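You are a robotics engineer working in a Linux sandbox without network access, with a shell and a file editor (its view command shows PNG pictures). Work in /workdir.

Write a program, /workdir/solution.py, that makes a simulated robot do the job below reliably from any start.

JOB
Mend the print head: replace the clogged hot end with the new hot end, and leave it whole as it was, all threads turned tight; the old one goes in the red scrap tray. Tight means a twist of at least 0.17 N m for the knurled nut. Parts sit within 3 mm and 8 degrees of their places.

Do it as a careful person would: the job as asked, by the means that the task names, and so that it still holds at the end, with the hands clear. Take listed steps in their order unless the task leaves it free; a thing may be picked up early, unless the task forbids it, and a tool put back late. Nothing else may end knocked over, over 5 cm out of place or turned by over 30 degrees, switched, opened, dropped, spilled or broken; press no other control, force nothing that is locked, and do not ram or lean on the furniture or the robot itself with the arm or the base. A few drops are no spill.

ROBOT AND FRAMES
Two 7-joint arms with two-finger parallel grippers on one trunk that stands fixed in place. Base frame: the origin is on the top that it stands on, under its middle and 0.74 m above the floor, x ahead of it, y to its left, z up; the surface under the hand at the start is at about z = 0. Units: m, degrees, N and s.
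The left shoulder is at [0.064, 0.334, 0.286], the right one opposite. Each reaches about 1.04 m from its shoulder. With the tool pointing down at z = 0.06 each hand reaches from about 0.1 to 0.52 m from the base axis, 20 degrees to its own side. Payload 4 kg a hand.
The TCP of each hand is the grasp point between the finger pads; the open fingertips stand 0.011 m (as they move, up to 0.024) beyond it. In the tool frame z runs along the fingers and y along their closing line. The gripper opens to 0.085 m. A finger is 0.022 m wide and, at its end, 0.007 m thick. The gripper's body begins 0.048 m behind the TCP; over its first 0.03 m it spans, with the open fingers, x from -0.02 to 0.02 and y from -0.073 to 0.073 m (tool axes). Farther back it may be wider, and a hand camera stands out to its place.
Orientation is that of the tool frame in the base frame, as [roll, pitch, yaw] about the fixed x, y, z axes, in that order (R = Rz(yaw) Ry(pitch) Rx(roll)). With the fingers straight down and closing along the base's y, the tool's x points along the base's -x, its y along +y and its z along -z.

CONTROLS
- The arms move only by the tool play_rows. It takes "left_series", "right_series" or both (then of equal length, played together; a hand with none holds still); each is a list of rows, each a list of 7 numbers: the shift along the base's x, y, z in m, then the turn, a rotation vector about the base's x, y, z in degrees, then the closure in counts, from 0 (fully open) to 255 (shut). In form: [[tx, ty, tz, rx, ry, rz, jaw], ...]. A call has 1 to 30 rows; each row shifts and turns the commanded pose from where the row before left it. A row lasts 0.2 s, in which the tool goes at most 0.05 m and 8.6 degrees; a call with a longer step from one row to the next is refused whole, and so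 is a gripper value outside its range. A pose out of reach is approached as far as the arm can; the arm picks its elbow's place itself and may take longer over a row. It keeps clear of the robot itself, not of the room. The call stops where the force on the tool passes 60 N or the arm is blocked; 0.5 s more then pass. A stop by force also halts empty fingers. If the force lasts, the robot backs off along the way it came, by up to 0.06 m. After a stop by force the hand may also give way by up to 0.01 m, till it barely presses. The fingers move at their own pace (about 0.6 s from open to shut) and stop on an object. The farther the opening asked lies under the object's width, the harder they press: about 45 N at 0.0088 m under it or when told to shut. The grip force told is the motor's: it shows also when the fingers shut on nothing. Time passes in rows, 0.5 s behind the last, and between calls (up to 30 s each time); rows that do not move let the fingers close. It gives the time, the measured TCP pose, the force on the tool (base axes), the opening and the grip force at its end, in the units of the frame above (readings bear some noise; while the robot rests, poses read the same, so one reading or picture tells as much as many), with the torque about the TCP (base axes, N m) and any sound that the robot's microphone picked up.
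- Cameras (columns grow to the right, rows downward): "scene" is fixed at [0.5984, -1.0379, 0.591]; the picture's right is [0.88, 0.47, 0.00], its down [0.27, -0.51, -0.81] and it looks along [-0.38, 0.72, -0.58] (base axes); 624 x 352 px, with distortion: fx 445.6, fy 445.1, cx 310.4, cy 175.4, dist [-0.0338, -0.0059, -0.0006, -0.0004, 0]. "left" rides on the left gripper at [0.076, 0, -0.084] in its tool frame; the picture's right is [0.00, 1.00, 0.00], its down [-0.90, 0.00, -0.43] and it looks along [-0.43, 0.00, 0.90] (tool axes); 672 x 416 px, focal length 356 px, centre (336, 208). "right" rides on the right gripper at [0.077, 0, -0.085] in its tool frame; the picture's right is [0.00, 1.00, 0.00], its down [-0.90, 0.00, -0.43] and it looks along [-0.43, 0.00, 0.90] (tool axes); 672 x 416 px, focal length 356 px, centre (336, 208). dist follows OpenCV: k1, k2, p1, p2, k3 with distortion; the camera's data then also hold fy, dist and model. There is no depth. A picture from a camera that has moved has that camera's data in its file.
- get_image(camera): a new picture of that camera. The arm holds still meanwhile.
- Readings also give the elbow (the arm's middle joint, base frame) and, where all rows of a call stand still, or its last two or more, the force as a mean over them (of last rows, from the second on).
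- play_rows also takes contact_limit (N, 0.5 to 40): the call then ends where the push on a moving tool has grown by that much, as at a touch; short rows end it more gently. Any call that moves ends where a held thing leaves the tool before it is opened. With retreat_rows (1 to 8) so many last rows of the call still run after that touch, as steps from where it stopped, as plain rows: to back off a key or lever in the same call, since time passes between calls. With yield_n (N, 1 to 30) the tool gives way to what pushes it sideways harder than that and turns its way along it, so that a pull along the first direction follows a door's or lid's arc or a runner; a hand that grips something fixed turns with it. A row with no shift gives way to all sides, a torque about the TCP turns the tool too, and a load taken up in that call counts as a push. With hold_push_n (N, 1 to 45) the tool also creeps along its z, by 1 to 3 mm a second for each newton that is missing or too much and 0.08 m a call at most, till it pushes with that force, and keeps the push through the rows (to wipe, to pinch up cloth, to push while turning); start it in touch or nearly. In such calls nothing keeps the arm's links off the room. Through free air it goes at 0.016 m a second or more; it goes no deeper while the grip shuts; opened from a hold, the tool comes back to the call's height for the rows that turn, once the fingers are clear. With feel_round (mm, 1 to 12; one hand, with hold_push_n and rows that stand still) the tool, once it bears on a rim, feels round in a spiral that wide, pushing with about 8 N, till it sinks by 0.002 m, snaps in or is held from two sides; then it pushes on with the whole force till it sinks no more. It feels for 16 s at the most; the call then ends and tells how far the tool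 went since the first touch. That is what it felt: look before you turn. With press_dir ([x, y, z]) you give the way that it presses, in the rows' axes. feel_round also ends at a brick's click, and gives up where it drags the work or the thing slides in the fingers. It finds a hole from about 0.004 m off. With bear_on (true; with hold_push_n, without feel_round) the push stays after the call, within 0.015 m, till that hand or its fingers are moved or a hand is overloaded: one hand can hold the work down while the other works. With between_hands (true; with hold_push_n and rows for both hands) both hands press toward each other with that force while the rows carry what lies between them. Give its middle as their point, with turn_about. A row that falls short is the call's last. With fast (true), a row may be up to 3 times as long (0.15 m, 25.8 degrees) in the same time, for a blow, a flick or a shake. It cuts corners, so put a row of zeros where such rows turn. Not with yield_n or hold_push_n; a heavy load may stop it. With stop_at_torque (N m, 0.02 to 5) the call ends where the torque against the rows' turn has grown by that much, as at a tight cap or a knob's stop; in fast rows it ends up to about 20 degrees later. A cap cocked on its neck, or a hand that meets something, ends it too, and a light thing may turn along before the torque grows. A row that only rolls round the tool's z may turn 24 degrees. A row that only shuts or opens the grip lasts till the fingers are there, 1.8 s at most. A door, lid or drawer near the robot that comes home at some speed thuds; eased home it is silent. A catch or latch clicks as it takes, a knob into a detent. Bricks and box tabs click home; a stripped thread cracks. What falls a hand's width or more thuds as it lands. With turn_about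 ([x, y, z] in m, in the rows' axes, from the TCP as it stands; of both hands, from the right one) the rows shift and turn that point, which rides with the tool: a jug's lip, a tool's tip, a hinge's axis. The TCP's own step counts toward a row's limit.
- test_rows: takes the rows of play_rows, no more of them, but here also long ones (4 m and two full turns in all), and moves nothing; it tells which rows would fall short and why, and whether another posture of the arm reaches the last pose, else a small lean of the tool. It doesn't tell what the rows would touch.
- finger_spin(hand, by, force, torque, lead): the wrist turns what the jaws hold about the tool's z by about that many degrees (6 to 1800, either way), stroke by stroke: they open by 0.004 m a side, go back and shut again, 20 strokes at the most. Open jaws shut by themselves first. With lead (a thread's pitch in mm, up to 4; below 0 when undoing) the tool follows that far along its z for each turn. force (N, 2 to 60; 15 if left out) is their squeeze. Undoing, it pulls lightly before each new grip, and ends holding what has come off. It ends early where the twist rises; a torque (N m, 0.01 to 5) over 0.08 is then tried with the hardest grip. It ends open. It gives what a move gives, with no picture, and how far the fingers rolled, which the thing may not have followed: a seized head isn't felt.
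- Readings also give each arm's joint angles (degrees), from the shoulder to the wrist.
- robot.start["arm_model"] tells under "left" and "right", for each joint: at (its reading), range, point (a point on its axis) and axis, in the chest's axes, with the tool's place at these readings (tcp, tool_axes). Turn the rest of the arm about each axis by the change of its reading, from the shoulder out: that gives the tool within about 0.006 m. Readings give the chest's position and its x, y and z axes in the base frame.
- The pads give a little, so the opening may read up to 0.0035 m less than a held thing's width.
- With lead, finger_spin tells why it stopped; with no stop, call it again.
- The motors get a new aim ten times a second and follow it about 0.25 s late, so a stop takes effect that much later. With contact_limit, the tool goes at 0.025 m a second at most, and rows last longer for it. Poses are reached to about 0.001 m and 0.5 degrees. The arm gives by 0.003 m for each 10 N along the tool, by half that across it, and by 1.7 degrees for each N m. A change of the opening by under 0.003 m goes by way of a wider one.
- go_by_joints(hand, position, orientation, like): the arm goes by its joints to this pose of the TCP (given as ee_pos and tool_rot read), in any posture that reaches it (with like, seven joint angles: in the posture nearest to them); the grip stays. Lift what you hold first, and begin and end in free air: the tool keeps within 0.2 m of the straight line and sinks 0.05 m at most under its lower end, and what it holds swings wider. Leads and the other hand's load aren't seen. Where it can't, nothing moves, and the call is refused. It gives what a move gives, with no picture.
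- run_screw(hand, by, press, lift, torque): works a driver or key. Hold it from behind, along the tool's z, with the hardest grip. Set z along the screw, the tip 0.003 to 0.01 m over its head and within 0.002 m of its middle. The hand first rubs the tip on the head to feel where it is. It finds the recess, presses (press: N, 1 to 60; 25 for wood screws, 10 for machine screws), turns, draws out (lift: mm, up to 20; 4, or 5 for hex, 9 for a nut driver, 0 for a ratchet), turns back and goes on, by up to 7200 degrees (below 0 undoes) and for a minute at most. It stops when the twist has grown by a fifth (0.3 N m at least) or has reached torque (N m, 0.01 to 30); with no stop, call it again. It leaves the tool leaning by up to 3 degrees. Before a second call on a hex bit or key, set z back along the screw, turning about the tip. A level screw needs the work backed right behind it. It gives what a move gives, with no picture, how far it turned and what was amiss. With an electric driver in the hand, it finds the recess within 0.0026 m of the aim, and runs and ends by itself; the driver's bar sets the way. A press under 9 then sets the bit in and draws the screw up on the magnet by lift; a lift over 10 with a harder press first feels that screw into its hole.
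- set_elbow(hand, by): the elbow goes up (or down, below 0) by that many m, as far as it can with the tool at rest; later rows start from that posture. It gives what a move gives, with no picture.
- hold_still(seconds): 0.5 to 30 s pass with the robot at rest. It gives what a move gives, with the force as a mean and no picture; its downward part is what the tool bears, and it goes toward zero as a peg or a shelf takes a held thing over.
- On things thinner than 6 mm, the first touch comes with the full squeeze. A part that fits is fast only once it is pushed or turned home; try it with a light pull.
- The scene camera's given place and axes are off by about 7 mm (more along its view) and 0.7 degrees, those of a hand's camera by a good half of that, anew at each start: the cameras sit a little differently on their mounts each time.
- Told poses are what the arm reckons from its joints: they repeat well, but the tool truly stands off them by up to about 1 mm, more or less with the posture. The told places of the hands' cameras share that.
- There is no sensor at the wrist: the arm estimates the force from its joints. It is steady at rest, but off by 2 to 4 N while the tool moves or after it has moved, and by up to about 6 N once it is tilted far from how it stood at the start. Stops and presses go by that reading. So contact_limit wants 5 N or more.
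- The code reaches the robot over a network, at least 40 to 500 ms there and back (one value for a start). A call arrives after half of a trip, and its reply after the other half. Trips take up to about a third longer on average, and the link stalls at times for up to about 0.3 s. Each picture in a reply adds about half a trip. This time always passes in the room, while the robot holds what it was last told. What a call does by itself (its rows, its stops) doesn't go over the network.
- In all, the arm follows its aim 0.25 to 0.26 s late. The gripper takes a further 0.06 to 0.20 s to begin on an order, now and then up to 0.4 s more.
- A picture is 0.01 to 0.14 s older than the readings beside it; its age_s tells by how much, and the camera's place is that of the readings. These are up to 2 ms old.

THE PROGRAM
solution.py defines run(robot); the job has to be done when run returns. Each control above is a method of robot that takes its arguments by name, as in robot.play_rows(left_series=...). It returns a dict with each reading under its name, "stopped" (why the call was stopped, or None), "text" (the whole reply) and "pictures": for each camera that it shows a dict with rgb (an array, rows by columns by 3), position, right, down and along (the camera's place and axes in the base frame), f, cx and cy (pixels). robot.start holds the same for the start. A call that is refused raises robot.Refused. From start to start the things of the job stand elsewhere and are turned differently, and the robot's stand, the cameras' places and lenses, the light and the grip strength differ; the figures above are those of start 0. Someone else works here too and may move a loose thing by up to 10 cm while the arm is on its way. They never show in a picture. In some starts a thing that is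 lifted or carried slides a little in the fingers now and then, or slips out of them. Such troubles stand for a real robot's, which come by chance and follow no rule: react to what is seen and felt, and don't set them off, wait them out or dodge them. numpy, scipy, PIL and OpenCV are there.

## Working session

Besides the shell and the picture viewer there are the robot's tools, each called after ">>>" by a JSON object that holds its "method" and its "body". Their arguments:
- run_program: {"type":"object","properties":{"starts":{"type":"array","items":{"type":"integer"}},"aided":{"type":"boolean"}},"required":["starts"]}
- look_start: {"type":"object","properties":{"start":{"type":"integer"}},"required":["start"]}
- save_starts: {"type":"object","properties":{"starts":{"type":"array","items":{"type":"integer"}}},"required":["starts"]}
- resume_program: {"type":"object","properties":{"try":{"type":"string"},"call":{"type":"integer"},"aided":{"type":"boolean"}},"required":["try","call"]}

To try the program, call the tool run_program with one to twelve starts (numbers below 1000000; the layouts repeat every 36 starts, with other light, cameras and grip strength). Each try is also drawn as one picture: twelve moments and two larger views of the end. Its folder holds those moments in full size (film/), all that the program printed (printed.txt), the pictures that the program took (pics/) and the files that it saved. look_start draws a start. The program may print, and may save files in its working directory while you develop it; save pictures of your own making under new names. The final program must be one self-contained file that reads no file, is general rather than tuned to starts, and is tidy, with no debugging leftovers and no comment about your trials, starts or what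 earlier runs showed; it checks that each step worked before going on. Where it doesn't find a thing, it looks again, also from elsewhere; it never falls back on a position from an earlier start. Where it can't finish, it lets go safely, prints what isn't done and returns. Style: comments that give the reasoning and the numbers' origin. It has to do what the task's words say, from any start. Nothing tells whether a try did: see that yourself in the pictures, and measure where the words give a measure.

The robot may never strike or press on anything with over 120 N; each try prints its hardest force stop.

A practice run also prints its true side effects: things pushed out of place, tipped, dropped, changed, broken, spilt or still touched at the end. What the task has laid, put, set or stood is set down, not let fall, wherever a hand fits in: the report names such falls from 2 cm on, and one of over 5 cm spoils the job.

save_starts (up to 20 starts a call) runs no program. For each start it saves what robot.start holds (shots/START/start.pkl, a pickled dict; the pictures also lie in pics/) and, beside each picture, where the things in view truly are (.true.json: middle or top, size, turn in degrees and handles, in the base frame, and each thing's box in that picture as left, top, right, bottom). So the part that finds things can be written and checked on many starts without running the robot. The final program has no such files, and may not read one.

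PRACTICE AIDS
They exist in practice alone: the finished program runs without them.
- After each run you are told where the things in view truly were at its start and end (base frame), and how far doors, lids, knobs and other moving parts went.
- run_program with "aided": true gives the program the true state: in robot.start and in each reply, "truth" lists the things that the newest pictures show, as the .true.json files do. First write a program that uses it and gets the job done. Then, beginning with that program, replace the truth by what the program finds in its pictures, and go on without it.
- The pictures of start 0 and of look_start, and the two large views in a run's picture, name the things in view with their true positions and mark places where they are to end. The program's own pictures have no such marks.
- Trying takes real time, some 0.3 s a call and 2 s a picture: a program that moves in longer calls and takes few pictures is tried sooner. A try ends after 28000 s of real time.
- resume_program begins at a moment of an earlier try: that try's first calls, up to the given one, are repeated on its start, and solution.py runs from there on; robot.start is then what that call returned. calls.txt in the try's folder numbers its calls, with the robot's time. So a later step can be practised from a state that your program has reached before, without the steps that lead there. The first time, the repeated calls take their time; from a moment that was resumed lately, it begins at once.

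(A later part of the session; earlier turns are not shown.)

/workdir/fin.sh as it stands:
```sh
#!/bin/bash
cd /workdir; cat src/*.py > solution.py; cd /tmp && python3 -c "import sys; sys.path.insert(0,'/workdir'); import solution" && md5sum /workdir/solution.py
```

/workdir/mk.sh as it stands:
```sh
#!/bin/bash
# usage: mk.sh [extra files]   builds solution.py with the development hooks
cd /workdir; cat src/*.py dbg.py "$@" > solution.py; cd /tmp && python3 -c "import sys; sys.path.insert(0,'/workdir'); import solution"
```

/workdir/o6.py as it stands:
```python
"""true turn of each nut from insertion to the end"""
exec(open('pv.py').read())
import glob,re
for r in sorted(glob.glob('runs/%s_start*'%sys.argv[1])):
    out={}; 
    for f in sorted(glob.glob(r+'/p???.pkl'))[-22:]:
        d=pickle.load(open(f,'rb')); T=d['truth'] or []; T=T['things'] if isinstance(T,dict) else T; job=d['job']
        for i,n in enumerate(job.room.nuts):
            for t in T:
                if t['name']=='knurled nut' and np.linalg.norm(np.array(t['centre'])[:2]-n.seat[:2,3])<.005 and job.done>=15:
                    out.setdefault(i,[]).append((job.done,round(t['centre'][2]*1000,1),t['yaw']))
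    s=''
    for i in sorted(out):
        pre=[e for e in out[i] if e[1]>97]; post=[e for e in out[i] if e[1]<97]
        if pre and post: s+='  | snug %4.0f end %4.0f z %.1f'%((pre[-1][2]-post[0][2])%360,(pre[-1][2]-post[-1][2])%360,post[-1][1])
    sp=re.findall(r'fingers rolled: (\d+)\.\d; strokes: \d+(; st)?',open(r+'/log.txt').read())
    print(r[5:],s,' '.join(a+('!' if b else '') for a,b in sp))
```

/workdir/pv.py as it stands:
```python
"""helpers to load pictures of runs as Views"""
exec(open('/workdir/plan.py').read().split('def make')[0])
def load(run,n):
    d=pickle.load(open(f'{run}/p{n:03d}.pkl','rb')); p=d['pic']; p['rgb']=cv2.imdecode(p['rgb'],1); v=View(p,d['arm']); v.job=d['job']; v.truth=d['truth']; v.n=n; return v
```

```bash
J=/tmp/bash_jobs.1000/b0c347c468d7; for i in $(seq 55); do [ -f $J/rc ] && break; sleep 10; done; tail -n +31 $J/stdout
```

```text
Counter({'second nut': 40, 'first nut': 36, 'clogged hot end': 22, 'fan guard': 17, 'new hot end': 17, 'fan': 16, 'clamp': 12}) Counter({'025': 75, '029': 29, '032': 17, '030': 15, '026': 10, '021': 6, '023': 6, '034': 1, '035': 1})
032_start370:33 {'name': 'clogged hot end', 'err': 1.3, 'like': 0.72, 'tilt': 1, 'ttilt': '0', 'cpu': 69}
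032_start370:45 {'name': 'clogged hot end', 'err': 1.2, 'like': 0.7, 'tilt': 1, 'ttilt': '0', 'cpu': 68}
032_start370:56 {'name': 'clogged hot end', 'err': 0.4, 'like': 0.68, 'tilt': 0, 'ttilt': '0', 'cpu': 64}
032_start393:33 {'name': 'clogged hot end', 'err': 0.6, 'like': 0.67, 'tilt': 0, 'ttilt': '0', 'cpu': 39}
032_start393:36 {'name': 'clogged hot end', 'err': 0.5, 'like': 0.67, 'tilt': 0, 'ttilt': '0', 'cpu': 80}
032_start393:52 {'name': 'clogged hot end', 'err': 0.5, 'like': 0.67, 'tilt': 0, 'ttilt': '0', 'cpu': 106}
032_start393:55 {'name': 'clogged hot end', 'err': 4.5, 'like': 0.48, 'tilt': 90, 'ttilt': '0', 'cpu': 69}
032_start393:79 {'name': 'clogged hot end', 'err': 1.1, 'like': 0.68, 'tilt': 0, 'ttilt': '0', 'cpu': 40}
032_start393:82 {'name': 'clogged hot end', 'err': 1.1, 'like': 0.67, 'tilt': 0, 'ttilt': '0', 'cpu': 42}
032_start393:88 {'name': 'clogged hot end', 'err': 1.1, 'like': 0.67, 'tilt': 0, 'ttilt': '0', 'cpu': 39}
032_start393:98 {'name': 'clogged hot end', 'err': 1.0, 'like': 0.68, 'tilt': 0, 'ttilt': '0', 'cpu': 40}
034_start393:10 {'name': 'clogged hot end', 'err': 0.6, 'like': 0.67, 'tilt': 0, 'ttilt': '0', 'cpu': 29}
035_start370:7 {'name': 'clogged hot end', 'err': 0.3, 'like': 0.67, 'tilt': 0, 'ttilt': '0', 'cpu': 29}
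149 ok 143 146
  clamp 12 min 0.77 med 0.85 cpu 10 | min 0.77 med 0.85 cpu 12 |
  clogged hot end 8 min 0.66 med 0.71 cpu 16 | min 0.66 med 0.71 cpu 26 |
  fan 14 min 0.76 med 0.83 cpu 14 | min 0.76 med 0.83 cpu 12 |
  fan guard 17 min 0.78 med 0.89 cpu 15 | min 0.78 med 0.89 cpu 9 |
  first nut 36 min 0.62 med 0.78 cpu 6 | min 0.62 med 0.78 cpu 7 |
  new hot end 17 min 0.77 med 0.81 cpu 14 | min 0.77 med 0.81 cpu 24 |
  second nut 39 min 0.66 med 0.81 cpu 8 | min 0.65 med 0.81 cpu 6 |
032_start370:33 clogged hot end true tilt 0 | err 20.7 like 0.42 t90 | err 1.3 like 0.72 t1
032_start393:33 clogged hot end true tilt 0 | err 31.3 like 0.42 t90 | err 0.6 like 0.67 t0
032_start393:79 clogged hot end true tilt 0 | err 31.4 like 0.44 t90 | err 1.1 like 0.68 t0
025_start3:52 fan true tilt 152 | err 13.1 like 0.43 t71 | err 12.6 like 0.48 t87
025_start3:195 fan true tilt 152 | err 9.6 like 0.47 t62 | err 6.9 like 0.44 t90
025_start5:23 second nut true tilt 90 | err 3.6 like 0.55 t36 | err 3.6 like 0.55 t36
```

```bash
cd /workdir && cp -r src src_bak7 && awk 'length>120{print FILENAME": "FNR": "length}' src/*.py; ./mk.sh; grep -n "^RESUME" solution.py
```

```text
2125:RESUME = None
```

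>>> {"method": "run_program", "body": {"starts": [380,381,382,383,384,385,386,387,389,390,391,394], "aided": true}}

```text
start 380: the program ran to its end; ended at 1876 s after 722 calls; force stops 0; side effects: none; picture: runs/036_start380/film.png
truly, at the start (base frame, m): hot end middle [0.235, -0.41, 0.008], turned -70.0 degrees; hot end clamp middle [0.262, -0.279, 0.047], turned -45.0 degrees; head fan middle [0.262, -0.279, 0.065], turned -45.0 degrees; fan guard middle [0.262, -0.279, 0.077], turned -45.0 degrees; knurled nut middle [0.29, -0.279, 0.089], turned -45.0 degrees; knurled nut middle [0.233, -0.279, 0.089], turned -45.0 degrees; clogged hot end middle [0.256, -0.284, 0.044], turned -45.0 degrees; red scrap tray top [0.472, -0.424, 0.004], turned -100.0 degrees; print head leaflet middle [0.521, -0.169, 0.133], turned -51.0 degrees; scrap tray middle [0.472, -0.424, 0.011], turned -100.0 degrees
truly, at the end (base frame, m): hot end middle [0.259, -0.282, 0.044], turned -45.0 degrees; hot end clamp middle [0.262, -0.279, 0.047], turned -45.0 degrees; head fan middle [0.262, -0.28, 0.065], turned -45.0 degrees; fan guard middle [0.261, -0.279, 0.077], turned -135.0 degrees; knurled nut middle [0.29, -0.279, 0.089], turned -136.0 degrees; knurled nut middle [0.233, -0.279, 0.089], turned -119.0 degrees; clogged hot end middle [0.475, -0.424, 0.012], turned 64.0 degrees; red scrap tray top [0.472, -0.424, 0.004], turned -100.0 degrees; print head leaflet middle [0.521, -0.169, 0.133], turned -51.0 degrees
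Trouble: the fan guard slipped out of the left hand.
Trouble: the fan was missed by the fingers.
The print head is mended and the clogged hot end is in the scrap tray.

start 381: the program ran to its end; ended at 1669 s after 633 calls; force stops 0; side effects: none; picture: runs/036_start381/film.png
truly, at the start (base frame, m): hot end middle [0.303, -0.454, 0.008], turned -18.0 degrees; hot end clamp middle [0.262, -0.279, 0.047], turned -45.0 degrees; head fan middle [0.262, -0.279, 0.065], turned -45.0 degrees; fan guard middle [0.262, -0.279, 0.077], turned -45.0 degrees; knurled nut middle [0.29, -0.279, 0.089], turned -45.0 degrees; knurled nut middle [0.233, -0.279, 0.089], turned -45.0 degrees; clogged hot end middle [0.256, -0.284, 0.044], turned -45.0 degrees; red scrap tray top [0.426, -0.547, 0.004], turned -35.0 degrees; print head leaflet middle [0.39, -0.095, 0.133], turned -26.0 degrees; scrap tray middle [0.426, -0.547, 0.011], turned -35.0 degrees
truly, at the end (base frame, m): hot end middle [0.258, -0.282, 0.044], turned -45.0 degrees; hot end clamp middle [0.262, -0.279, 0.047], turned -45.0 degrees; head fan middle [0.261, -0.279, 0.065], turned -45.0 degrees; fan guard middle [0.262, -0.279, 0.077], turned -45.0 degrees; knurled nut middle [0.29, -0.279, 0.089], turned -144.0 degrees; knurled nut middle [0.233, -0.279, 0.089], turned -113.0 degrees; clogged hot end middle [0.427, -0.546, 0.012], turned -20.0 degrees; red scrap tray top [0.426, -0.547, 0.004], turned -35.0 degrees; print head leaflet middle [0.39, -0.095, 0.133], turned -26.0 degrees
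The print head is mended and the clogged hot end is in the scrap tray.

start 382: the program ran to its end; ended at 1689 s after 636 calls; force stops 0; side effects: none; picture: runs/036_start382/film.png
truly, at the start (base frame, m): hot end middle [0.268, -0.169, 0.008], turned -171.0 degrees; hot end clamp middle [0.262, -0.279, 0.047], turned -45.0 degrees; head fan middle [0.262, -0.279, 0.065], turned -45.0 degrees; fan guard middle [0.262, -0.279, 0.077], turned -45.0 degrees; knurled nut middle [0.29, -0.279, 0.089], turned -45.0 degrees; knurled nut middle [0.233, -0.279, 0.089], turned -45.0 degrees; clogged hot end middle [0.256, -0.284, 0.044], turned -45.0 degrees; red scrap tray top [0.495, -0.512, 0.004], turned -45.0 degrees; print head leaflet middle [0.415, -0.05, 0.133], turned -51.0 degrees; scrap tray middle [0.495, -0.512, 0.011], turned -45.0 degrees
truly, at the end (base frame, m): hot end middle [0.259, -0.282, 0.044], turned -45.0 degrees; hot end clamp middle [0.262, -0.28, 0.047], turned -45.0 degrees; head fan middle [0.262, -0.28, 0.065], turned -45.0 degrees; fan guard middle [0.263, -0.279, 0.077], turned -45.0 degrees; knurled nut middle [0.29, -0.279, 0.089], turned 26.0 degrees; knurled nut middle [0.233, -0.279, 0.089], turned -118.0 degrees; clogged hot end middle [0.496, -0.514, 0.012], turned -31.0 degrees; red scrap tray top [0.495, -0.512, 0.004], turned -45.0 degrees; print head leaflet middle [0.415, -0.05, 0.133], turned -51.0 degrees
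Trouble: the clamp did not go in.
The print head is mended and the clogged hot end is in the scrap tray.

start 383: the program ran to its end; ended at 1702 s after 597 calls; force stops 0; side effects: none; picture: runs/036_start383/film.png
truly, at the start (base frame, m): hot end middle [0.281, -0.185, 0.008], turned 171.0 degrees; hot end clamp middle [0.262, -0.279, 0.047], turned -45.0 degrees; head fan middle [0.262, -0.279, 0.065], turned -45.0 degrees; fan guard middle [0.262, -0.279, 0.077], turned -45.0 degrees; knurled nut middle [0.29, -0.279, 0.089], turned -45.0 degrees; knurled nut middle [0.233, -0.279, 0.089], turned -45.0 degrees; clogged hot end middle [0.256, -0.284, 0.044], turned -45.0 degrees; red scrap tray top [0.45, -0.461, 0.004], turned 26.0 degrees; print head leaflet middle [0.342, -0.03, 0.133], turned -44.0 degrees; scrap tray middle [0.45, -0.461, 0.011], turned 26.0 degrees
truly, at the end (base frame, m): hot end middle [0.258, -0.282, 0.044], turned -45.0 degrees; hot end clamp middle [0.262, -0.279, 0.047], turned -45.0 degrees; head fan middle [0.262, -0.28, 0.065], turned -45.0 degrees; fan guard middle [0.262, -0.278, 0.077], turned -45.0 degrees; knurled nut middle [0.29, -0.279, 0.089], turned -136.0 degrees; knurled nut middle [0.233, -0.279, 0.089], turned -125.0 degrees; clogged hot end middle [0.452, -0.463, 0.012], turned 26.0 degrees; red scrap tray top [0.45, -0.461, 0.004], turned 26.0 degrees; print head leaflet middle [0.342, -0.03, 0.133], turned -44.0 degrees
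The print head is mended and the clogged hot end is in the scrap tray.

start 384: the program ran to its end; ended at 1763 s after 648 calls; force stops 0; side effects: none; picture: runs/036_start384/film.png
truly, at the start (base frame, m): hot end middle [0.359, -0.247, 0.008], turned 57.0 degrees; hot end clamp middle [0.262, -0.279, 0.047], turned -45.0 degrees; head fan middle [0.262, -0.279, 0.065], turned -45.0 degrees; fan guard middle [0.262, -0.279, 0.077], turned -45.0 degrees; knurled nut middle [0.29, -0.279, 0.089], turned -45.0 degrees; knurled nut middle [0.233, -0.279, 0.089], turned -45.0 degrees; clogged hot end middle [0.256, -0.284, 0.044], turned -45.0 degrees; red scrap tray top [0.495, -0.512, 0.004], turned -45.0 degrees; scrap tray middle [0.495, -0.512, 0.011], turned -45.0 degrees; print head leaflet middle [0.525, -0.158, 0.133], turned -53.0 degrees
truly, at the end (base frame, m): hot end middle [0.259, -0.282, 0.044], turned -45.0 degrees; hot end clamp middle [0.262, -0.279, 0.047], turned -45.0 degrees; head fan middle [0.262, -0.28, 0.065], turned -45.0 degrees; fan guard middle [0.262, -0.279, 0.077], turned -45.0 degrees; knurled nut middle [0.29, -0.279, 0.089], turned -145.0 degrees; knurled nut middle [0.233, -0.279, 0.089], turned -114.0 degrees; clogged hot end middle [0.498, -0.513, 0.012], turned -30.0 degrees; red scrap tray top [0.495, -0.512, 0.004], turned -45.0 degrees; print head leaflet middle [0.525, -0.158, 0.133], turned -53.0 degrees
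Trouble: the fan has moved.
Trouble: the fan guard slipped out of the left hand.
The print head is mended and the clogged hot end is in the scrap tray.

start 385: the program ran to its end; ended at 1641 s after 612 calls; force stops 0; side effects: none; picture: runs/036_start385/film.png
truly, at the start (base frame, m): hot end middle [0.444, -0.388, 0.008], turned 115.0 degrees; hot end clamp middle [0.262, -0.279, 0.047], turned -45.0 degrees; head fan middle [0.262, -0.279, 0.065], turned -45.0 degrees; fan guard middle [0.262, -0.279, 0.077], turned -45.0 degrees; knurled nut middle [0.29, -0.279, 0.089], turned -45.0 degrees; knurled nut middle [0.233, -0.279, 0.089], turned -45.0 degrees; clogged hot end middle [0.256, -0.284, 0.044], turned -45.0 degrees; red scrap tray top [0.407, -0.556, 0.004], turned 42.0 degrees; print head leaflet middle [0.443, -0.066, 0.133], turned -62.0 degrees; scrap tray middle [0.407, -0.556, 0.011], turned 42.0 degrees
truly, at the end (base frame, m): hot end middle [0.259, -0.281, 0.044], turned -45.0 degrees; hot end clamp middle [0.261, -0.279, 0.047], turned -45.0 degrees; head fan middle [0.261, -0.279, 0.065], turned -45.0 degrees; fan guard middle [0.261, -0.278, 0.077], turned -45.0 degrees; knurled nut middle [0.29, -0.279, 0.089], turned 23.0 degrees; knurled nut middle [0.233, -0.279, 0.089], turned -120.0 degrees; clogged hot end middle [0.409, -0.556, 0.012], turned 57.0 degrees; red scrap tray top [0.407, -0.556, 0.004], turned 42.0 degrees; print head leaflet middle [0.443, -0.066, 0.133], turned -62.0 degrees
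The print head is mended and the clogged hot end is in the scrap tray.

start 386: the program ran to its end; ended at 1914 s after 713 calls; force stops 0; side effects: none; picture: runs/036_start386/film.png
truly, at the start (base frame, m): hot end middle [0.238, -0.46, 0.008], turned -26.0 degrees; hot end clamp middle [0.262, -0.279, 0.047], turned -45.0 degrees; head fan middle [0.262, -0.279, 0.065], turned -45.0 degrees; fan guard middle [0.262, -0.279, 0.077], turned -45.0 degrees; knurled nut middle [0.29, -0.279, 0.089], turned -45.0 degrees; knurled nut middle [0.233, -0.279, 0.089], turned -45.0 degrees; clogged hot end middle [0.256, -0.284, 0.044], turned -45.0 degrees; red scrap tray top [0.476, -0.483, 0.004], turned 149.0 degrees; print head leaflet middle [0.382, -0.09, 0.133], turned -51.0 degrees; scrap tray middle [0.476, -0.483, 0.011], turned 149.0 degrees
truly, at the end (base frame, m): hot end middle [0.259, -0.282, 0.044], turned -45.0 degrees; hot end clamp middle [0.262, -0.28, 0.047], turned -45.0 degrees; head fan middle [0.261, -0.279, 0.065], turned -45.0 degrees; fan guard middle [0.262, -0.279, 0.077], turned -45.0 degrees; knurled nut middle [0.29, -0.279, 0.089], turned 25.0 degrees; knurled nut middle [0.233, -0.279, 0.089], turned -114.0 degrees; clogged hot end middle [0.477, -0.483, 0.012], turned -32.0 degrees; red scrap tray top [0.476, -0.483, 0.004], turned 149.0 degrees; print head leaflet middle [0.382, -0.09, 0.133], turned -51.0 degrees
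truly, parts that move: brown carton right wall turns from 90 (shut) to 0 (open) degrees: 2 at the start, 2 to 2 on the way, 2 at the end; brown carton right bottom flap turns from 90 (shut) to 0 (open) degrees: -0 at the start, -0 to -0 on the way, -0 at the end; brown carton back wall turns from 90 (shut) to 0 (open) degrees: 178 at the start, 178 to 178 on the way, 178 at the end; brown carton back bottom flap turns from 90 (shut) to 0 (open) degrees: 0 at the start, 0 to 0 on the way, 0 at the end; brown carton back top flap turns from 90 (shut) to 0 (open) degrees: 0 at the start, 0 to 0 on the way, 0 at the end; brown carton right top flap turns from 90 (shut) to 0 (open) degrees: -0 at the start, -0 to -0 on the way, -0 at the end
Trouble: the new hot end is not where it was.
Trouble: the left hand cannot get to [ 0.244 -0.45   0.053].
Trouble: the second nut did not go in.
The print head is mended and the clogged hot end is in the scrap tray.

start 387: the program ran to its end; ended at 1682 s after 628 calls; force stops 0; side effects: none; picture: runs/036_start387/film.png
truly, at the start (base frame, m): hot end middle [0.245, -0.445, 0.008], turned 127.0 degrees; hot end clamp middle [0.262, -0.279, 0.047], turned -45.0 degrees; head fan middle [0.262, -0.279, 0.065], turned -45.0 degrees; fan guard middle [0.262, -0.279, 0.077], turned -45.0 degrees; knurled nut middle [0.29, -0.279, 0.089], turned -45.0 degrees; knurled nut middle [0.233, -0.279, 0.089], turned -45.0 degrees; clogged hot end middle [0.256, -0.284, 0.044], turned -45.0 degrees; red scrap tray top [0.455, -0.53, 0.004], turned 156.0 degrees; print head leaflet middle [0.408, -0.137, 0.133], turned -56.0 degrees; scrap tray middle [0.455, -0.53, 0.011], turned 156.0 degrees
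truly, at the end (base frame, m): hot end middle [0.259, -0.282, 0.044], turned -45.0 degrees; hot end clamp middle [0.263, -0.279, 0.047], turned -45.0 degrees; head fan middle [0.262, -0.28, 0.065], turned -45.0 degrees; fan guard middle [0.261, -0.278, 0.077], turned -45.0 degrees; knurled nut middle [0.29, -0.279, 0.089], turned 32.0 degrees; knurled nut middle [0.233, -0.279, 0.089], turned -117.0 degrees; clogged hot end middle [0.454, -0.532, 0.012], turned 171.0 degrees; red scrap tray top [0.455, -0.53, 0.004], turned 156.0 degrees; print head leaflet middle [0.408, -0.137, 0.133], turned -56.0 degrees
The print head is mended and the clogged hot end is in the scrap tray.

start 389: the program ran to its end; ended at 1750 s after 640 calls; force stops 0; side effects: none; picture: runs/036_start389/film.png
truly, at the start (base frame, m): hot end middle [0.377, -0.253, 0.008], turned 58.0 degrees; hot end clamp middle [0.262, -0.279, 0.047], turned -45.0 degrees; head fan middle [0.262, -0.279, 0.065], turned -45.0 degrees; fan guard middle [0.262, -0.279, 0.077], turned -45.0 degrees; knurled nut middle [0.29, -0.279, 0.089], turned -45.0 degrees; knurled nut middle [0.233, -0.279, 0.089], turned -45.0 degrees; clogged hot end middle [0.256, -0.284, 0.044], turned -45.0 degrees; red scrap tray top [0.347, -0.545, 0.004], turned -67.0 degrees; print head leaflet middle [0.523, -0.141, 0.133], turned -33.0 degrees; scrap tray middle [0.347, -0.545, 0.011], turned -67.0 degrees
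truly, at the end (base frame, m): hot end middle [0.259, -0.282, 0.044], turned -45.0 degrees; hot end clamp middle [0.262, -0.279, 0.047], turned -45.0 degrees; head fan middle [0.261, -0.279, 0.065], turned -45.0 degrees; fan guard middle [0.262, -0.279, 0.077], turned -45.0 degrees; knurled nut middle [0.29, -0.279, 0.089], turned -157.0 degrees; knurled nut middle [0.233, -0.279, 0.089], turned -117.0 degrees; clogged hot end middle [0.349, -0.547, 0.012], turned -82.0 degrees; red scrap tray top [0.347, -0.545, 0.004], turned -67.0 degrees; print head leaflet middle [0.523, -0.141, 0.133], turned -33.0 degrees; scrap tray middle [0.347, -0.545, 0.011], turned -67.0 degrees
Trouble: the second nut is not where it was.
The print head is mended and the clogged hot end is in the scrap tray.

start 390: the program ran to its end; ended at 1606 s after 614 calls; force stops 0; side effects: none; picture: runs/036_start390/film.png
truly, at the start (base frame, m): hot end middle [0.446, -0.45, 0.008], turned 165.0 degrees; hot end clamp middle [0.262, -0.279, 0.047], turned -45.0 degrees; head fan middle [0.262, -0.279, 0.065], turned -45.0 degrees; fan guard middle [0.262, -0.279, 0.077], turned -45.0 degrees; knurled nut middle [0.29, -0.279, 0.089], turned -45.0 degrees; knurled nut middle [0.233, -0.279, 0.089], turned -45.0 degrees; clogged hot end middle [0.256, -0.284, 0.044], turned -45.0 degrees; red scrap tray top [0.238, -0.424, 0.004], turned -150.0 degrees; print head leaflet middle [0.361, -0.079, 0.133], turned -37.0 degrees; scrap tray middle [0.238, -0.424, 0.011], turned -150.0 degrees
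truly, at the end (base frame, m): hot end middle [0.259, -0.282, 0.044], turned -45.0 degrees; hot end clamp middle [0.262, -0.278, 0.047], turned -45.0 degrees; head fan middle [0.262, -0.279, 0.065], turned -45.0 degrees; fan guard middle [0.261, -0.279, 0.077], turned -45.0 degrees; knurled nut middle [0.29, -0.279, 0.089], turned -139.0 degrees; knurled nut middle [0.233, -0.279, 0.089], turned -128.0 degrees; clogged hot end middle [0.239, -0.425, 0.012], turned 15.0 degrees; red scrap tray top [0.238, -0.424, 0.004], turned -150.0 degrees; print head leaflet middle [0.361, -0.079, 0.133], turned -37.0 degrees; scrap tray middle [0.238, -0.424, 0.011], turned -150.0 degrees
The print head is mended and the clogged hot end is in the scrap tray.

start 391: the program ran to its end; ended at 1745 s after 617 calls; force stops 0; side effects: none; picture: runs/036_start391/film.png
truly, at the start (base frame, m): hot end middle [0.368, -0.355, 0.008], turned -71.0 degrees; hot end clamp middle [0.226, -0.243, 0.047], turned -45.0 degrees; head fan middle [0.226, -0.243, 0.065], turned -45.0 degrees; fan guard middle [0.226, -0.243, 0.077], turned -45.0 degrees; knurled nut middle [0.255, -0.243, 0.089], turned -45.0 degrees; knurled nut middle [0.198, -0.243, 0.089], turned -45.0 degrees; clogged hot end middle [0.22, -0.249, 0.044], turned -45.0 degrees; red scrap tray top [0.414, -0.468, 0.004], turned 110.0 degrees; print head leaflet middle [0.459, -0.094, 0.133], turned -36.0 degrees; scrap tray middle [0.414, -0.468, 0.011], turned 110.0 degrees
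truly, at the end (base frame, m): hot end middle [0.224, -0.247, 0.044], turned -45.0 degrees; hot end clamp middle [0.226, -0.243, 0.047], turned -45.0 degrees; head fan middle [0.227, -0.244, 0.065], turned -45.0 degrees; fan guard middle [0.226, -0.244, 0.077], turned -45.0 degrees; knurled nut middle [0.255, -0.243, 0.089], turned -132.0 degrees; knurled nut middle [0.198, -0.243, 0.089], turned -120.0 degrees; clogged hot end middle [0.416, -0.47, 0.012], turned -70.0 degrees; red scrap tray top [0.414, -0.468, 0.004], turned 110.0 degrees; print head leaflet middle [0.459, -0.094, 0.133], turned -36.0 degrees
The print head is mended and the clogged hot end is in the scrap tray.

start 394: the program ran to its end; ended at 2041 s after 757 calls; force stops 0; side effects: none; picture: runs/036_start394/film.png
truly, at the start (base frame, m): hot end middle [0.372, -0.419, 0.008], turned -53.0 degrees; hot end clamp middle [0.262, -0.279, 0.047], turned -45.0 degrees; head fan middle [0.262, -0.279, 0.065], turned -45.0 degrees; fan guard middle [0.262, -0.279, 0.077], turned -45.0 degrees; knurled nut middle [0.29, -0.279, 0.089], turned -45.0 degrees; knurled nut middle [0.233, -0.279, 0.089], turned -45.0 degrees; clogged hot end middle [0.256, -0.284, 0.044], turned -45.0 degrees; red scrap tray top [0.495, -0.512, 0.004], turned -45.0 degrees; scrap tray middle [0.495, -0.512, 0.011], turned -45.0 degrees; print head leaflet middle [0.361, -0.112, 0.133], turned -46.0 degrees
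truly, at the end (base frame, m): hot end middle [0.258, -0.282, 0.044], turned -45.0 degrees; hot end clamp middle [0.262, -0.278, 0.047], turned -45.0 degrees; head fan middle [0.262, -0.279, 0.065], turned -45.0 degrees; fan guard middle [0.262, -0.279, 0.077], turned -45.0 degrees; knurled nut middle [0.29, -0.279, 0.089], turned 19.0 degrees; knurled nut middle [0.233, -0.279, 0.089], turned 123.0 degrees; clogged hot end middle [0.496, -0.513, 0.012], turned -45.0 degrees; red scrap tray top [0.495, -0.512, 0.004], turned -45.0 degrees; print head leaflet middle [0.361, -0.112, 0.133], turned -46.0 degrees
Trouble: the clamp is not where it was.
Trouble: the first nut slipped out of the left hand.
The print head is mended and the clogged hot end is in the scrap tray.
```

```bash
cd /workdir && ./fin.sh && md5sum solution.py && wc solution.py && ls && python3 o6.py 036
```

```text
83250c8b34dea66219eb9074a9ded36f  /workdir/solution.py
83250c8b34dea66219eb9074a9ded36f  solution.py
  2120  13738 112066 solution.py
cal0.pkl
cal1.pkl
dbg.py
dev.py
e1.py
e10.py
e2.py
e3.py
e4.py
e5.py
e6.py
e7.py
e8.py
e9.py
ex1.py
fin.sh
final_031.py
h1.py
h2.py
h3.py
ins.py
lg.sh
lib0.py
lint.py
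m1.py
m2.py
m3.py
m4.py
meas.py
mk.sh
mont.py
mp.py
o10.py
o11.py
o111.py
o12.py
o13.py
o14.py
o15.py
o16.py
o17.py
o2.py
o3.py
o4.py
o44.py
o5.py
o6.py
o7.py
o8.py
o84.py
o9.py
pa.sh
pics
plan.py
pv.py
reg.sh
reg0.py
reg1.py
reg2.py
runs
sh.py
sh2.py
shots
solution.py
src
src_bak1
src_bak2
src_bak3
src_bak4
src_bak5
src_bak6
src_bak7
start0
sub.py
t1.py
t2.py
t3.py
t4.py
t5.py
t6.py
t7.py
t8.py
tab.py
th.py
v
wl.py
x1.py
x2.py
x3.py
x4.py
x5.py
x6.py
xdrop.py
xnut.py
036_start380   | snug   26 end   40 z 89.0  | snug   26 end   43 z 89.0 840 900 464! 920 900 322! 11! 2! 46! 2!
036_start381   | snug   11 end   37 z 89.0  | snug   28 end   50 z 89.0 840 900 438! 920 900 336! 2! 1! 55! 1!
036_start382   | snug   26 end   50 z 89.0  | snug   29 end   55 z 89.0 930 900 336! 830 900 438! 17! 2! 2! 1!
036_start383   | snug   30 end   44 z 89.0  | snug   30 end   45 z 89.0 920 910 361! 830 900 451! 21! 2! 46! 1!
036_start384   | snug   27 end   46 z 89.0  | snug   26 end   51 z 89.0 930 900 335! 830 900 424! 2! 1! 54! 2!
036_start385   | snug   26 end   52 z 89.0  | snug   28 end   44 z 89.0 990 900 310! 830 900 464! 17! 2! 11! 2!
036_start386   | snug   28 end   47 z 89.0  | snug   28 end   43 z 89.0 930 900 335! 830 900 464! 2! 1! 11! 2!
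036_start387   | snug   25 end   50 z 89.0  | snug   25 end   48 z 89.0 990 900 310! 830 900 438! 17! 1! 2! 30 2!
036_start389   | snug   25 end   49 z 89.0  | snug   27 end   44 z 89.0 840 900 438! 830 900 464! 2! 1! 11! 2!
036_start390   | snug   32 end   47 z 89.0  | snug   26 end   43 z 89.0 930 900 373! 980 900 310! 21! 1! 55! 1!
036_start391   | snug   23 end   53 z 89.0  | snug   25 end   43 z 89.0 940 900 336! 930 900 373! 58! 0! 21! 2!
036_start394   | snug   25 end   48 z 89.0  | snug   26 end   58 z 89.0 990 900 310! 920 900 336! 55! 1! 279! 1!
```

```bash
cd /workdir && cat src/70_job.py
```

```text
# ---------------------------------------------------------------------------
# The job
# ---------------------------------------------------------------------------

PITCH = 0.8                # mm: the studs are M5
THREAD_START = 5 * MM      # a nut's collar is unthreaded, so it drops on to this far above its seat
SNUG, TIGHT = 0.25, 0.36   # N m; 1.5 and 2 times the 0.17 asked for, as the twist is only estimated
FORK_HEIGHT = 9 * MM       # a hot end first meets its seat this far above it


class Job:
    """The steps of the repair."""

    def __init__(self, robot):
        self.robot = robot
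        self.arms = [Arm(robot, 'left'), Arm(robot, 'right')]
        self.room = Room(self.arms)
        self.mover = Mover(self.arms, self.room)
        self.finder = Finder(self.room, self.mover)
        self.handler = Handler(self.arms, self.room, self.mover, self.finder)
        self.worker = None    # the arm that works on the head

    def steps(self):
        """(what, method, arguments...) in the leaflet's order. Each can be begun again after trouble."""
        room = self.room
        stack = [room.guard, room.fan, room.clamp]
        return ([("measure the cameras' mounts", self.measure_mounts), ('find the things', self.survey),
                 ('measure the head', self.measure_head), ('find ways for the hot ends', self.plan_ahead)]
                + [(f'take off the {part.name}', self.take_off, part) for part in room.nuts + stack]
                + [('see how the hot end lies', self.find_old), ('scrap the clogged hot end', self.scrap_old)]
                + [(f'fit the {part.name}', self.fit, part) for part in [room.new] + stack[::-1]]
                + [(f'screw on the {nut.name}', self.screw_on, nut) for nut in room.nuts]
                + [(f'tighten the {nut.name}', self.tighten, nut) for nut in room.nuts]
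                + [('look the head over', self.inspect),
                   ('see that the clogged hot end is still in the tray', self.scrap_old)])

    def measure_mounts(self):
        for arm in self.arms:
            view = View(self.robot.start['pictures'][arm.name], arm)
            arm.mount = rough_mount([view])
            calibrate(arm, [view])

    def survey(self):
        """Finds the head, the leaflet, bare table, the tray and the new hot end from high up."""
        room = self.room
        scene = View(self.robot.start['pictures']['scene'])
        in_scene = find_heads([scene])[:2]
        # Failing the scene camera, a hand looks round between the trunk and where the hands began.
        hands = np.mean([self.robot.start[f'{arm.name}_ee_pos'] for arm in self.arms], axis=0)
        views = self.find_head(in_scene + [shift(*0.6 * hands)])
        # The scene camera's told place is off by centimetres at the table; the head shows by how much.
        if in_scene and apart(room.head, in_scene[0]) < 0.08:
            scene.told = shift(*(room.head - in_scene[0])[:3, 3]) @ scene.told
        likeness, leaflet = find_leaflet(views + [scene], room.head[:3, 3])
        if likeness < 1:    # summed over the five views, so at least two of them have to show it
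            raise Trouble('the leaflet, which the hands must avoid, was not found')
        room.set_leaflet(leaflet)
        for arm in self.arms:
            self.mover.make_room(arm, room.head)
        room.bare = BareTable(views, room.head, room.posts(self.worker))
        self.finder.find_tray(itertools.chain([views], self.finder.wide_views(room.head)))
        found = self.finder.glimpses(room.new, views, STANDING)
        room.new.last_seen = room.head
        if found and found[0][0] > 0.5:
            room.new.pose = room.new.plainest(found[0][1])
        self.handler.account_for(room.new)

    def find_head(self, guesses):
        """Looks round over each guess until it has views from right over the head, and returns them."""
        for _ in range(len(guesses) + 2):
            guess = guesses.pop(0)
            self.share_work(guess)
            views = self.mover.look_round(guess[:3, 3])
            self.worker.mount = rough_mount(views)
            calibrate(self.worker, views)
            heads = find_heads(views)[:1]
            if heads and apart(heads[0], guess) < 0.1 and self.mover.nearer_arm(heads[0][:3, 3]) is self.worker:
                self.room.set_head(calibrate(self.worker, views, heads[0]))
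                self.share_work(self.room.head)
                return views
            guesses = heads + guesses + [guess]
        raise Trouble('the print head was not found')

    def share_work(self, head):
        """The arm that is at ease over the head works on it; one that stands right beside it swings out."""
        self.worker = self.mover.nearer_arm(head[:3, 3])
        for arm in self.arms:
            if apart(shift(*arm.shoulder), head) < 0.35:
                self.mover.make_room(arm, head)

    def views_of_head(self):
        """Three close views from all round: errors of the mount then stand apart from the head's place."""
        arm, middle = self.worker, apply(self.room.head, UP * 0.06)
        return [self.mover.look_at(arm, middle, downward(bearing(middle - arm.shoulder) + twist), backs=(0.08, 0.12))
                for twist in arm.nearest_first((-110, 0, 110))]

    def measure_head(self):
        """Places the head and the worker's camera exactly; the black nozzle tells which way the head faces."""
        views = self.views_of_head()
        for _ in range(2):
            self.room.set_head(calibrate(self.worker, views, self.room.head))
        if min(view.support(HEAD, self.room.head, view.fingers) for view in views) < 0.45:
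            self.survey()
            raise Trouble('the close views of the head do not agree')
        self.room.set_head(min((self.room.head @ turn(z=yaw) for yaw in (0, 180)),
                               key=lambda head: nozzle_brightness(views, head)))

    def seat_goal(self, part):
        return Goal(part.seat[None], np.zeros(1), [self.worker], square=True)

    def tray_goal(self):
        """Flat on the tray's floor, at any turn, the farther from its walls the better."""
        poses = self.room.tray @ np.array([lying(OLD_HOT_END, attitude, place, TRAY_FLOOR) for attitude in STANDING
                                           for place in itertools.product((0, -0.015, 0.015), repeat=2)])
        margins = self.room.margin_in_tray(poses)
        return Goal(poses, np.where(margins > 0.006, -50 * margins, np.inf), self.arms)

    def plan_ahead(self):
        """Little of the table is in reach of both arms, and the hot ends change hands there."""
        room = self.room
        for part in room.parts[:-2]:    # the head will be open by then
            part.pose = None
        self.handler.keep_free(room.old, self.tray_goal())
        self.handler.keep_free(room.new, self.seat_goal(room.new))
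        room.set_head(room.head)

    def take_off(self, part):
        """Takes a part off the head and lays it where it is easy to take up again."""
        self.handler.account_for(part)
        if part.on_stud():
            self.unscrew(part)
        self.handler.set_down(*self.handler.bring(part, self.handler.stopover(part, self.seat_goal(part))))

    def straddle_nut(self, nut, twist):
        """Strokes are about 150 degrees long, so the wrist begins wound the other way."""
        axis = nut.seat[:3, 3]
        tool = shift(*axis) @ downward(bearing(axis - self.worker.shoulder) + twist)
        self.handler.straddle(self.worker, nut, at_height(tool, (nut.pose @ nut.grips(UPRIGHT, [0])[0])[2, 3]))

    def unscrew(self, nut):
        """Ends with the nut in the hand. Its six turns take three calls."""
        arm = self.worker
        self.straddle_nut(nut, -20)
        for _ in range(4):
            arm.spin(by=-1800, force=30, lead=-PITCH)
            if 'come off' in arm.stopped:
                arm.set_jaw(0)
                return self.handler.lift(arm, nut, inverse(nut.grips(UPRIGHT, [0])[0]))
        self.handler.let_go(arm, nut)
        self.finder.check(arm, nut, arm.pose)
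        raise Trouble(f'the {nut.name} has not come off')

    def find_old(self):
        """The bared old hot end shows beyond doubt which way round the new one has to lie."""
        room, arm, old = self.room, self.worker, self.room.old
        view = self.mover.look_at(arm, apply(old.seat, old.middle), arm.pose, old, (0.09, 0.13))
        sighting = Sighting(room, old, [view])
        old.pose = old.seat = room.new.seat = max((old.seat @ turn(z=yaw) for yaw in (0, 180)),
                                                  key=lambda seat: sighting.fitted(seat, [1, 1, 0, 0, 0, 1])[0])

    def scrap_old(self):
        """Sets the clogged hot end down in the tray, unless it is there, and sees that it lies inside."""
        room, old = self.room, self.room.old

        def in_tray():
            return room.margin_in_tray(old.pose) > -0.003 and apply(old.pose, old.middle)[2] < 0.022

        def tray_is_there(view):
            self.finder.check_tray(view)
            # A hand that is no longer where it took the view had to go and look for the tray.
            if room.margin_in_tray(pose) < 0.003 or arm.pose is not view.tool:
                raise Trouble('the tray has moved')

        self.handler.account_for(old)
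        arm = self.mover.nearer_arm(room.tray[:3, 3])
        if old.pose is None or not in_tray():
            arm, pose = self.handler.bring(old, self.tray_goal())
            self.handler.set_down(arm, pose, TRAY_FLOOR, tray_is_there)
        try:
            self.finder.check_tray(self.finder.check(arm, old, arm.pose))
        except Trouble:
            self.finder.find_tray(self.finder.wide_views(room.tray))    # both may have been moved together
            raise
        if not in_tray():
            raise old.lost('is not in the tray')

    def insert(self, part, pose):
        """Lowers a part to this pose in the head and keeps hold of it.

        The studs' chamfers take up 1.4 mm. If it stands on something all the same, it is
        lifted, measured again and tried in a ring round the aim.
        """
        arm, _ = self.handler.bring(part, self.seat_goal(part))
        clear = self.handler.headroom(part, pose)
        meets = FORK_HEIGHT if part is self.room.new else STUD_TIP_Z * MM - pose[2, 3]
        self.mover.travel(arm, raised(pose @ inverse(arm.hold), clear + 0.006))
        for offset in [(0, 0), (0, 0), *circle(1 * MM, corners=6)]:
            self.finder.measure_hold(arm)
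            if not part.held_square(arm.hold):
                break
            tool = pose @ shift(*offset) @ inverse(arm.hold)
            if not arm.home_in(raised(tool, meets + 1 * MM)) and self.handler.lower(arm, tool, 1.5 * MM) < 3 * MM:
                part.pose = pose
                return
            arm.move(at_height(arm.pose, max(arm.pose[2, 3], tool[2, 3] + meets) + 0.007), 4 * MM)
        # A new grip from the table is a fresh start.
        self.handler.set_aside(arm)
        raise Trouble(f'the {part.name} did not go in')

    def fit(self, part):
        """Puts a part in its seat and sees that it sits there."""
        self.handler.account_for(part)
        if not part.seated():
            self.insert(part, part.seat)
            self.handler.let_go(self.worker, part)
        self.finder.check(self.worker, part, self.worker.pose)
        if not part.seated():
            raise part.lost('does not sit in its place')

    def screw_on(self, nut):
        """Sets a nut on its stud and spins it until it resists or the hand has followed the whole thread."""
        arm = self.worker
        self.handler.account_for(nut)
        if nut.on_stud():
            self.straddle_nut(nut, 120)
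        else:
            self.insert(nut, raised(nut.seat, THREAD_START))
            arm.part = None    # the stud has it between the strokes
        for _ in range(4):
            resisted = arm.spin(by=1800, lead=PITCH, torque=SNUG)
            if resisted or arm.pose[2, 3] - tip_reach(nut.width) < nut.seat[2, 3] + 1 * MM:
                break
        nut.pose = nut.seat
        self.handler.let_go(arm, nut)
        self.finder.check(arm, nut, arm.pose)
        if not nut.seated():
            if resisted and nut.on_stud():    # it has started crooked
                self.unscrew(nut)
            raise Trouble(f'the {nut.name} is not down on the guard')

    def tighten(self, nut):
        """Tight is what meets the full twist, and then does so again within 30 degrees.

        A light squeeze keeps a quick stroke from stripping the thread. If the pads skid, it is raised,
        and if they still skid, the lesser twist will do, which is also well over what is asked for.
        """
        arm = self.worker
        self.handler.account_for(nut)
        self.straddle_nut(nut, 90)
        tight = all(any(arm.spin(by=by, force=force, lead=PITCH, torque=torque)
                        for force, torque in ((15, TIGHT), (22, TIGHT), (22, SNUG))) for by in (360, 30))
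        self.handler.let_go(arm, nut)
        if not tight:
            raise Trouble(f'the {nut.name} is not tight yet')

    def inspect(self):
        """Three views give the top parts' heights too, which are right only if all below them is seated."""
        room, views = self.room, self.views_of_head()
        for part in room.nuts + [room.guard]:
            likeness, part.pose = Sighting(room, part, views).fitted(part.pose, [1, 1, 1, 2, 2, 2])
            if likeness < RECOGNISED or not part.seated():
                raise Trouble(f'the {part.name} does not sit in its place')

    def attempt(self, action, *arguments):
        """Tries a step up to twelve times; every fourth time, poses that were refused get a new chance."""
        for count in range(12):
            for arm in self.arms if count % 4 == 0 else ():
                arm.refused.clear()
            try:
                return action(*arguments)
            except (Trouble, self.robot.Refused) as trouble:
                print(f'Trouble: {trouble}.')
        raise Trouble('a step failed twelve times')

    def withdraw(self):
        """Puts down whatever is still held and takes both hands out of the way."""
        for arm in sorted(self.arms, key=lambda arm: arm.resting):
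            if arm.part:
                self.handler.set_aside(arm)
            self.mover.rest(arm)


def run(robot):
    job = Job(robot)
    steps = job.steps()
    try:
        while steps:
            job.attempt(*steps[0][1:])
            steps.pop(0)
        print('The print head is mended and the clogged hot end is in the scrap tray.')
    except Exception as error:    # whatever it was, the hands still have to let go
        print(f'Given up: {error}. Not done: {"; ".join(step[0] for step in steps)}.')
    try:
        job.attempt(job.withdraw)
    except Trouble:
        print('Not done: take the hands clear.')
```

```bash
cd /workdir && for s in 380 382 386; do echo == $s; cat runs/036_start$s/printed.txt | grep -v "^\[" | head -20; done; cat lg.sh; ls runs/036_start380 | head
```

```text
== 380
Trouble: the fan guard slipped out of the left hand.
Trouble: the fan was missed by the fingers.
The print head is mended and the clogged hot end is in the scrap tray.
== 382
Trouble: the clamp did not go in.
The print head is mended and the clogged hot end is in the scrap tray.
== 386
Trouble: the new hot end is not where it was.
Trouble: the left hand cannot get to [ 0.244 -0.45   0.053].
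Trouble: the second nut did not go in.
The print head is mended and the clogged hot end is in the scrap tray.
# usage: lg.sh run pattern before after [max]
grep -v "^      tracked p[0-9]* like 0.[6-9]" /workdir/runs/$1/log.txt | sed 's/play_rows stopped: stopped//; s/(left hand)//; s/(right hand)//; s/; the commanded pose is now the measured one//; s/ T \[.*//; s/ cpu [0-9.]*$//; s/^ *//; s/row \([0-9]*\)\(, [0-9]*\)* (row/(row/' | grep -m${5:-1} -B$3 -A$4 -E "$2" | cut -c1-210
calls.txt
film
film.png
job00.pkl
job01.pkl
job02.pkl
job03.pkl
job04.pkl
job05.pkl
job06.pkl
```

```bash
cd /workdir && cat src/25_things.py
```

```text
# The classes of colour that a pixel is sorted into. A prism of colour ANY is not judged by its colour.
ANY, PALE, DARK, YELLOW, TEAL, BLUE, RED, BROWN = range(1, 9)


def square(half):
    return rectangle(-half, half, -half, half)


def hot_end_shape(fin_colour, block_colour, nozzle):
    """Origin under the middle of the eight fins; the nozzle points along -y."""
    fins = [Prism(fin_colour, rectangle(-11, 11, y - 1.05, y + 1.05), 0, 16)
            for y in range(-14, 15, 4)]
    return Shape(fins + [
        Prism(fin_colour, circle(5, 0, 8, 12), -15, 15, 'y', sharp=False),
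        Prism(fin_colour, circle(5, 0, 8, 12), 15, 21.8, 'y'),
        Prism(fin_colour, circle(7, 0, 8), 21.8, 25.4, 'y'),
        Prism(BLUE, circle(3.3, 0, 8, 12), 25.4, 29.3, 'y'),
        Prism(block_colour, rectangle(-9.4, 9.4, -31.3, -19.9), 1, 15),
        nozzle])


STUDS = [(-20, -20), (20, 20)]    # in two opposite ones of the fan's four corner holes
CORNER_HOLES = [circle(3, x, y, 12) for x in (-20, 20) for y in (-20, 20)]

NEW_HOT_END = hot_end_shape(RED, BLUE, Prism(ANY, circle(3.5, 0, 8, 6), -38, -31.3, 'y', sharp=False))
OLD_HOT_END = hot_end_shape(BROWN, DARK, Prism(DARK, circle(7.5, 0, 8, 8), -45, -31.3, 'y', sharp=False))
NUT = Shape([Prism(YELLOW, circle(12.1), 4.8, 13.3), Prism(YELLOW, circle(5.5), 0, 4.8),
             Prism(None, circle(5.5), 13.3, 14, sharp=False)],
            [mark(circle(2.95), 14), mark(circle(2.95), 0, -1)])
GUARD = Shape([Prism(YELLOW, square(25), 0, 9)],
              [mark(outline, z, facing) for z, facing in ((9, 1), (0, -1))
               for outline in CORNER_HOLES + [circle(22.1, corners=60)]])
FAN = Shape([Prism(DARK, square(24.9), 0, 15)] + [Prism(ANY, circle(11), z, z + 0.1, sharp=False) for z in (0, 14.9)],
            [mark(outline, z, facing) for z, facing in ((15, 1), (0, -1))
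             for outline in CORNER_HOLES + [circle(23.1, corners=60), circle(10.1, corners=40)]])
# The clamp is a bridge: two cheeks and two cross pieces with a window between them.
CLAMP = Shape([Prism(None, np.array([[-25.9, 0], [-15.5, 0], [-15.5, 16.5], [15.5, 16.5], [15.5, 0],
                                     [25.9, 0], [25.9, 22], [-25.9, 22]]), -25.9, 25.9, 'y')]
              + [Prism(TEAL, rectangle(x, x + 10.4, -25.9, 25.9), 0, 22, sharp=False) for x in (-25.9, 15.5)]
              + [Prism(TEAL, rectangle(-15.5, 15.5, y, y + 14.9), 16.5, 22, sharp=False) for y in (-25.9, 11)],
              [mark(rectangle(-15.4, 15.4, -11, 11), 22), mark(rectangle(-15.4, 15.4, -11, 11), 16.5, -1)]
              + [mark(circle(3.2, *stud, 12), z, facing) for stud in STUDS for z, facing in ((22, 1), (0, -1))])
TRAY = Shape([Prism(RED, rectangle(-49, 49, -64, 64), 0, 22)])
TRAY_FLOOR = 4 * MM

# Heights of the parts' undersides in the assembled head, and of the studs' tips.
HOT_END_Z, CLAMP_Z, FAN_Z, GUARD_Z, NUT_Z, STUD_TIP_Z = 36, 36, 58, 73, 82, 92

# The head's frame lies on the table under its middle, x along the rail. Only what
# looks the same after half a turn is modelled; the old hot end tells the way round.
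CARRIAGE_PRISMS = ([Prism(DARK, rectangle(x, x + 88, -9.8, 9.8), 3, 23) for x in (-130, 42)]
                   + [Prism(ANY, rectangle(-42, 42, -50, 50), 26, 30, sharp=False),
                      Prism(TEAL, square(26), 30, CLAMP_Z)])
BOLTS = [mark(circle(3.6, x, y, 12), 33.7) for x in (-33.8, 33.8) for y in (-22, 22)]
CARRIAGE = Shape(CARRIAGE_PRISMS, BOLTS)
HEAD = Shape(CARRIAGE_PRISMS
             + [Prism(TEAL, square(26), CLAMP_Z, FAN_Z, sharp=False),
                Prism(DARK, square(25), FAN_Z, GUARD_Z, sharp=False),
                Prism(YELLOW, square(25), GUARD_Z, NUT_Z)]
             + [Prism(YELLOW, circle(12.1, *stud), NUT_Z + 4.8, NUT_Z + 13.3) for stud in STUDS],
             BOLTS + [mark(outline, NUT_Z) for outline in CORNER_HOLES + [circle(22.1, corners=60)]]
             + [mark(circle(2.95, *stud, 12), NUT_Z + 14) for stud in STUDS])
STUD_SHAPE = Shape([Prism(ANY, circle(2.5, *stud, 8), CLAMP_Z, STUD_TIP_Z) for stud in STUDS])

# The leaflet is an A3 sheet that leans back; its frame is the middle of its foot.
SHEET = Shape([Prism(ANY, rectangle(-210, 210, 0, 297), -4, 0)])
SHEET_LEAN = turn(x=62)


def tip_reach(opening):
    """How far the fingertips stand beyond the TCP: 11 mm open and 24 mm shut, as they swing on links of 57 mm."""
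    return np.sqrt(0.05715 ** 2 - (opening / 2 - 0.0052) ** 2) - 0.0325


def finger_prisms(outline, inner, outer, sharp=True):
    return [Prism(ANY, outline, inner, outer, 'y', sharp), Prism(ANY, outline, -outer, -inner, 'y', sharp)]


def finger_shape(opening):
    """The two pads in the tool's frame, exactly, and roughly the links behind them."""
    tip, gap = tip_reach(opening) / MM, opening / 2 / MM
    pad = np.array([[-10.9, -37.4], [10.9, -37.4], [10.9, -4.2], [9.7, -1.2],
                    [6.7, 0], [-6.7, 0], [-9.7, -1.2], [-10.9, -4.2]]) + [0, tip]
    return Shape(finger_prisms(pad, gap, gap + 6.7)
                 + finger_prisms(rectangle(-8, 8, tip - 40, tip - 9), gap + 7, gap + 14, False)
                 + finger_prisms(rectangle(-14, 14, tip - 70, tip - 43), gap + 1, gap + 26, False)
                 + finger_prisms(rectangle(-14, 14, tip - 70, tip - 46), gap + 26, gap + 60, False))
```

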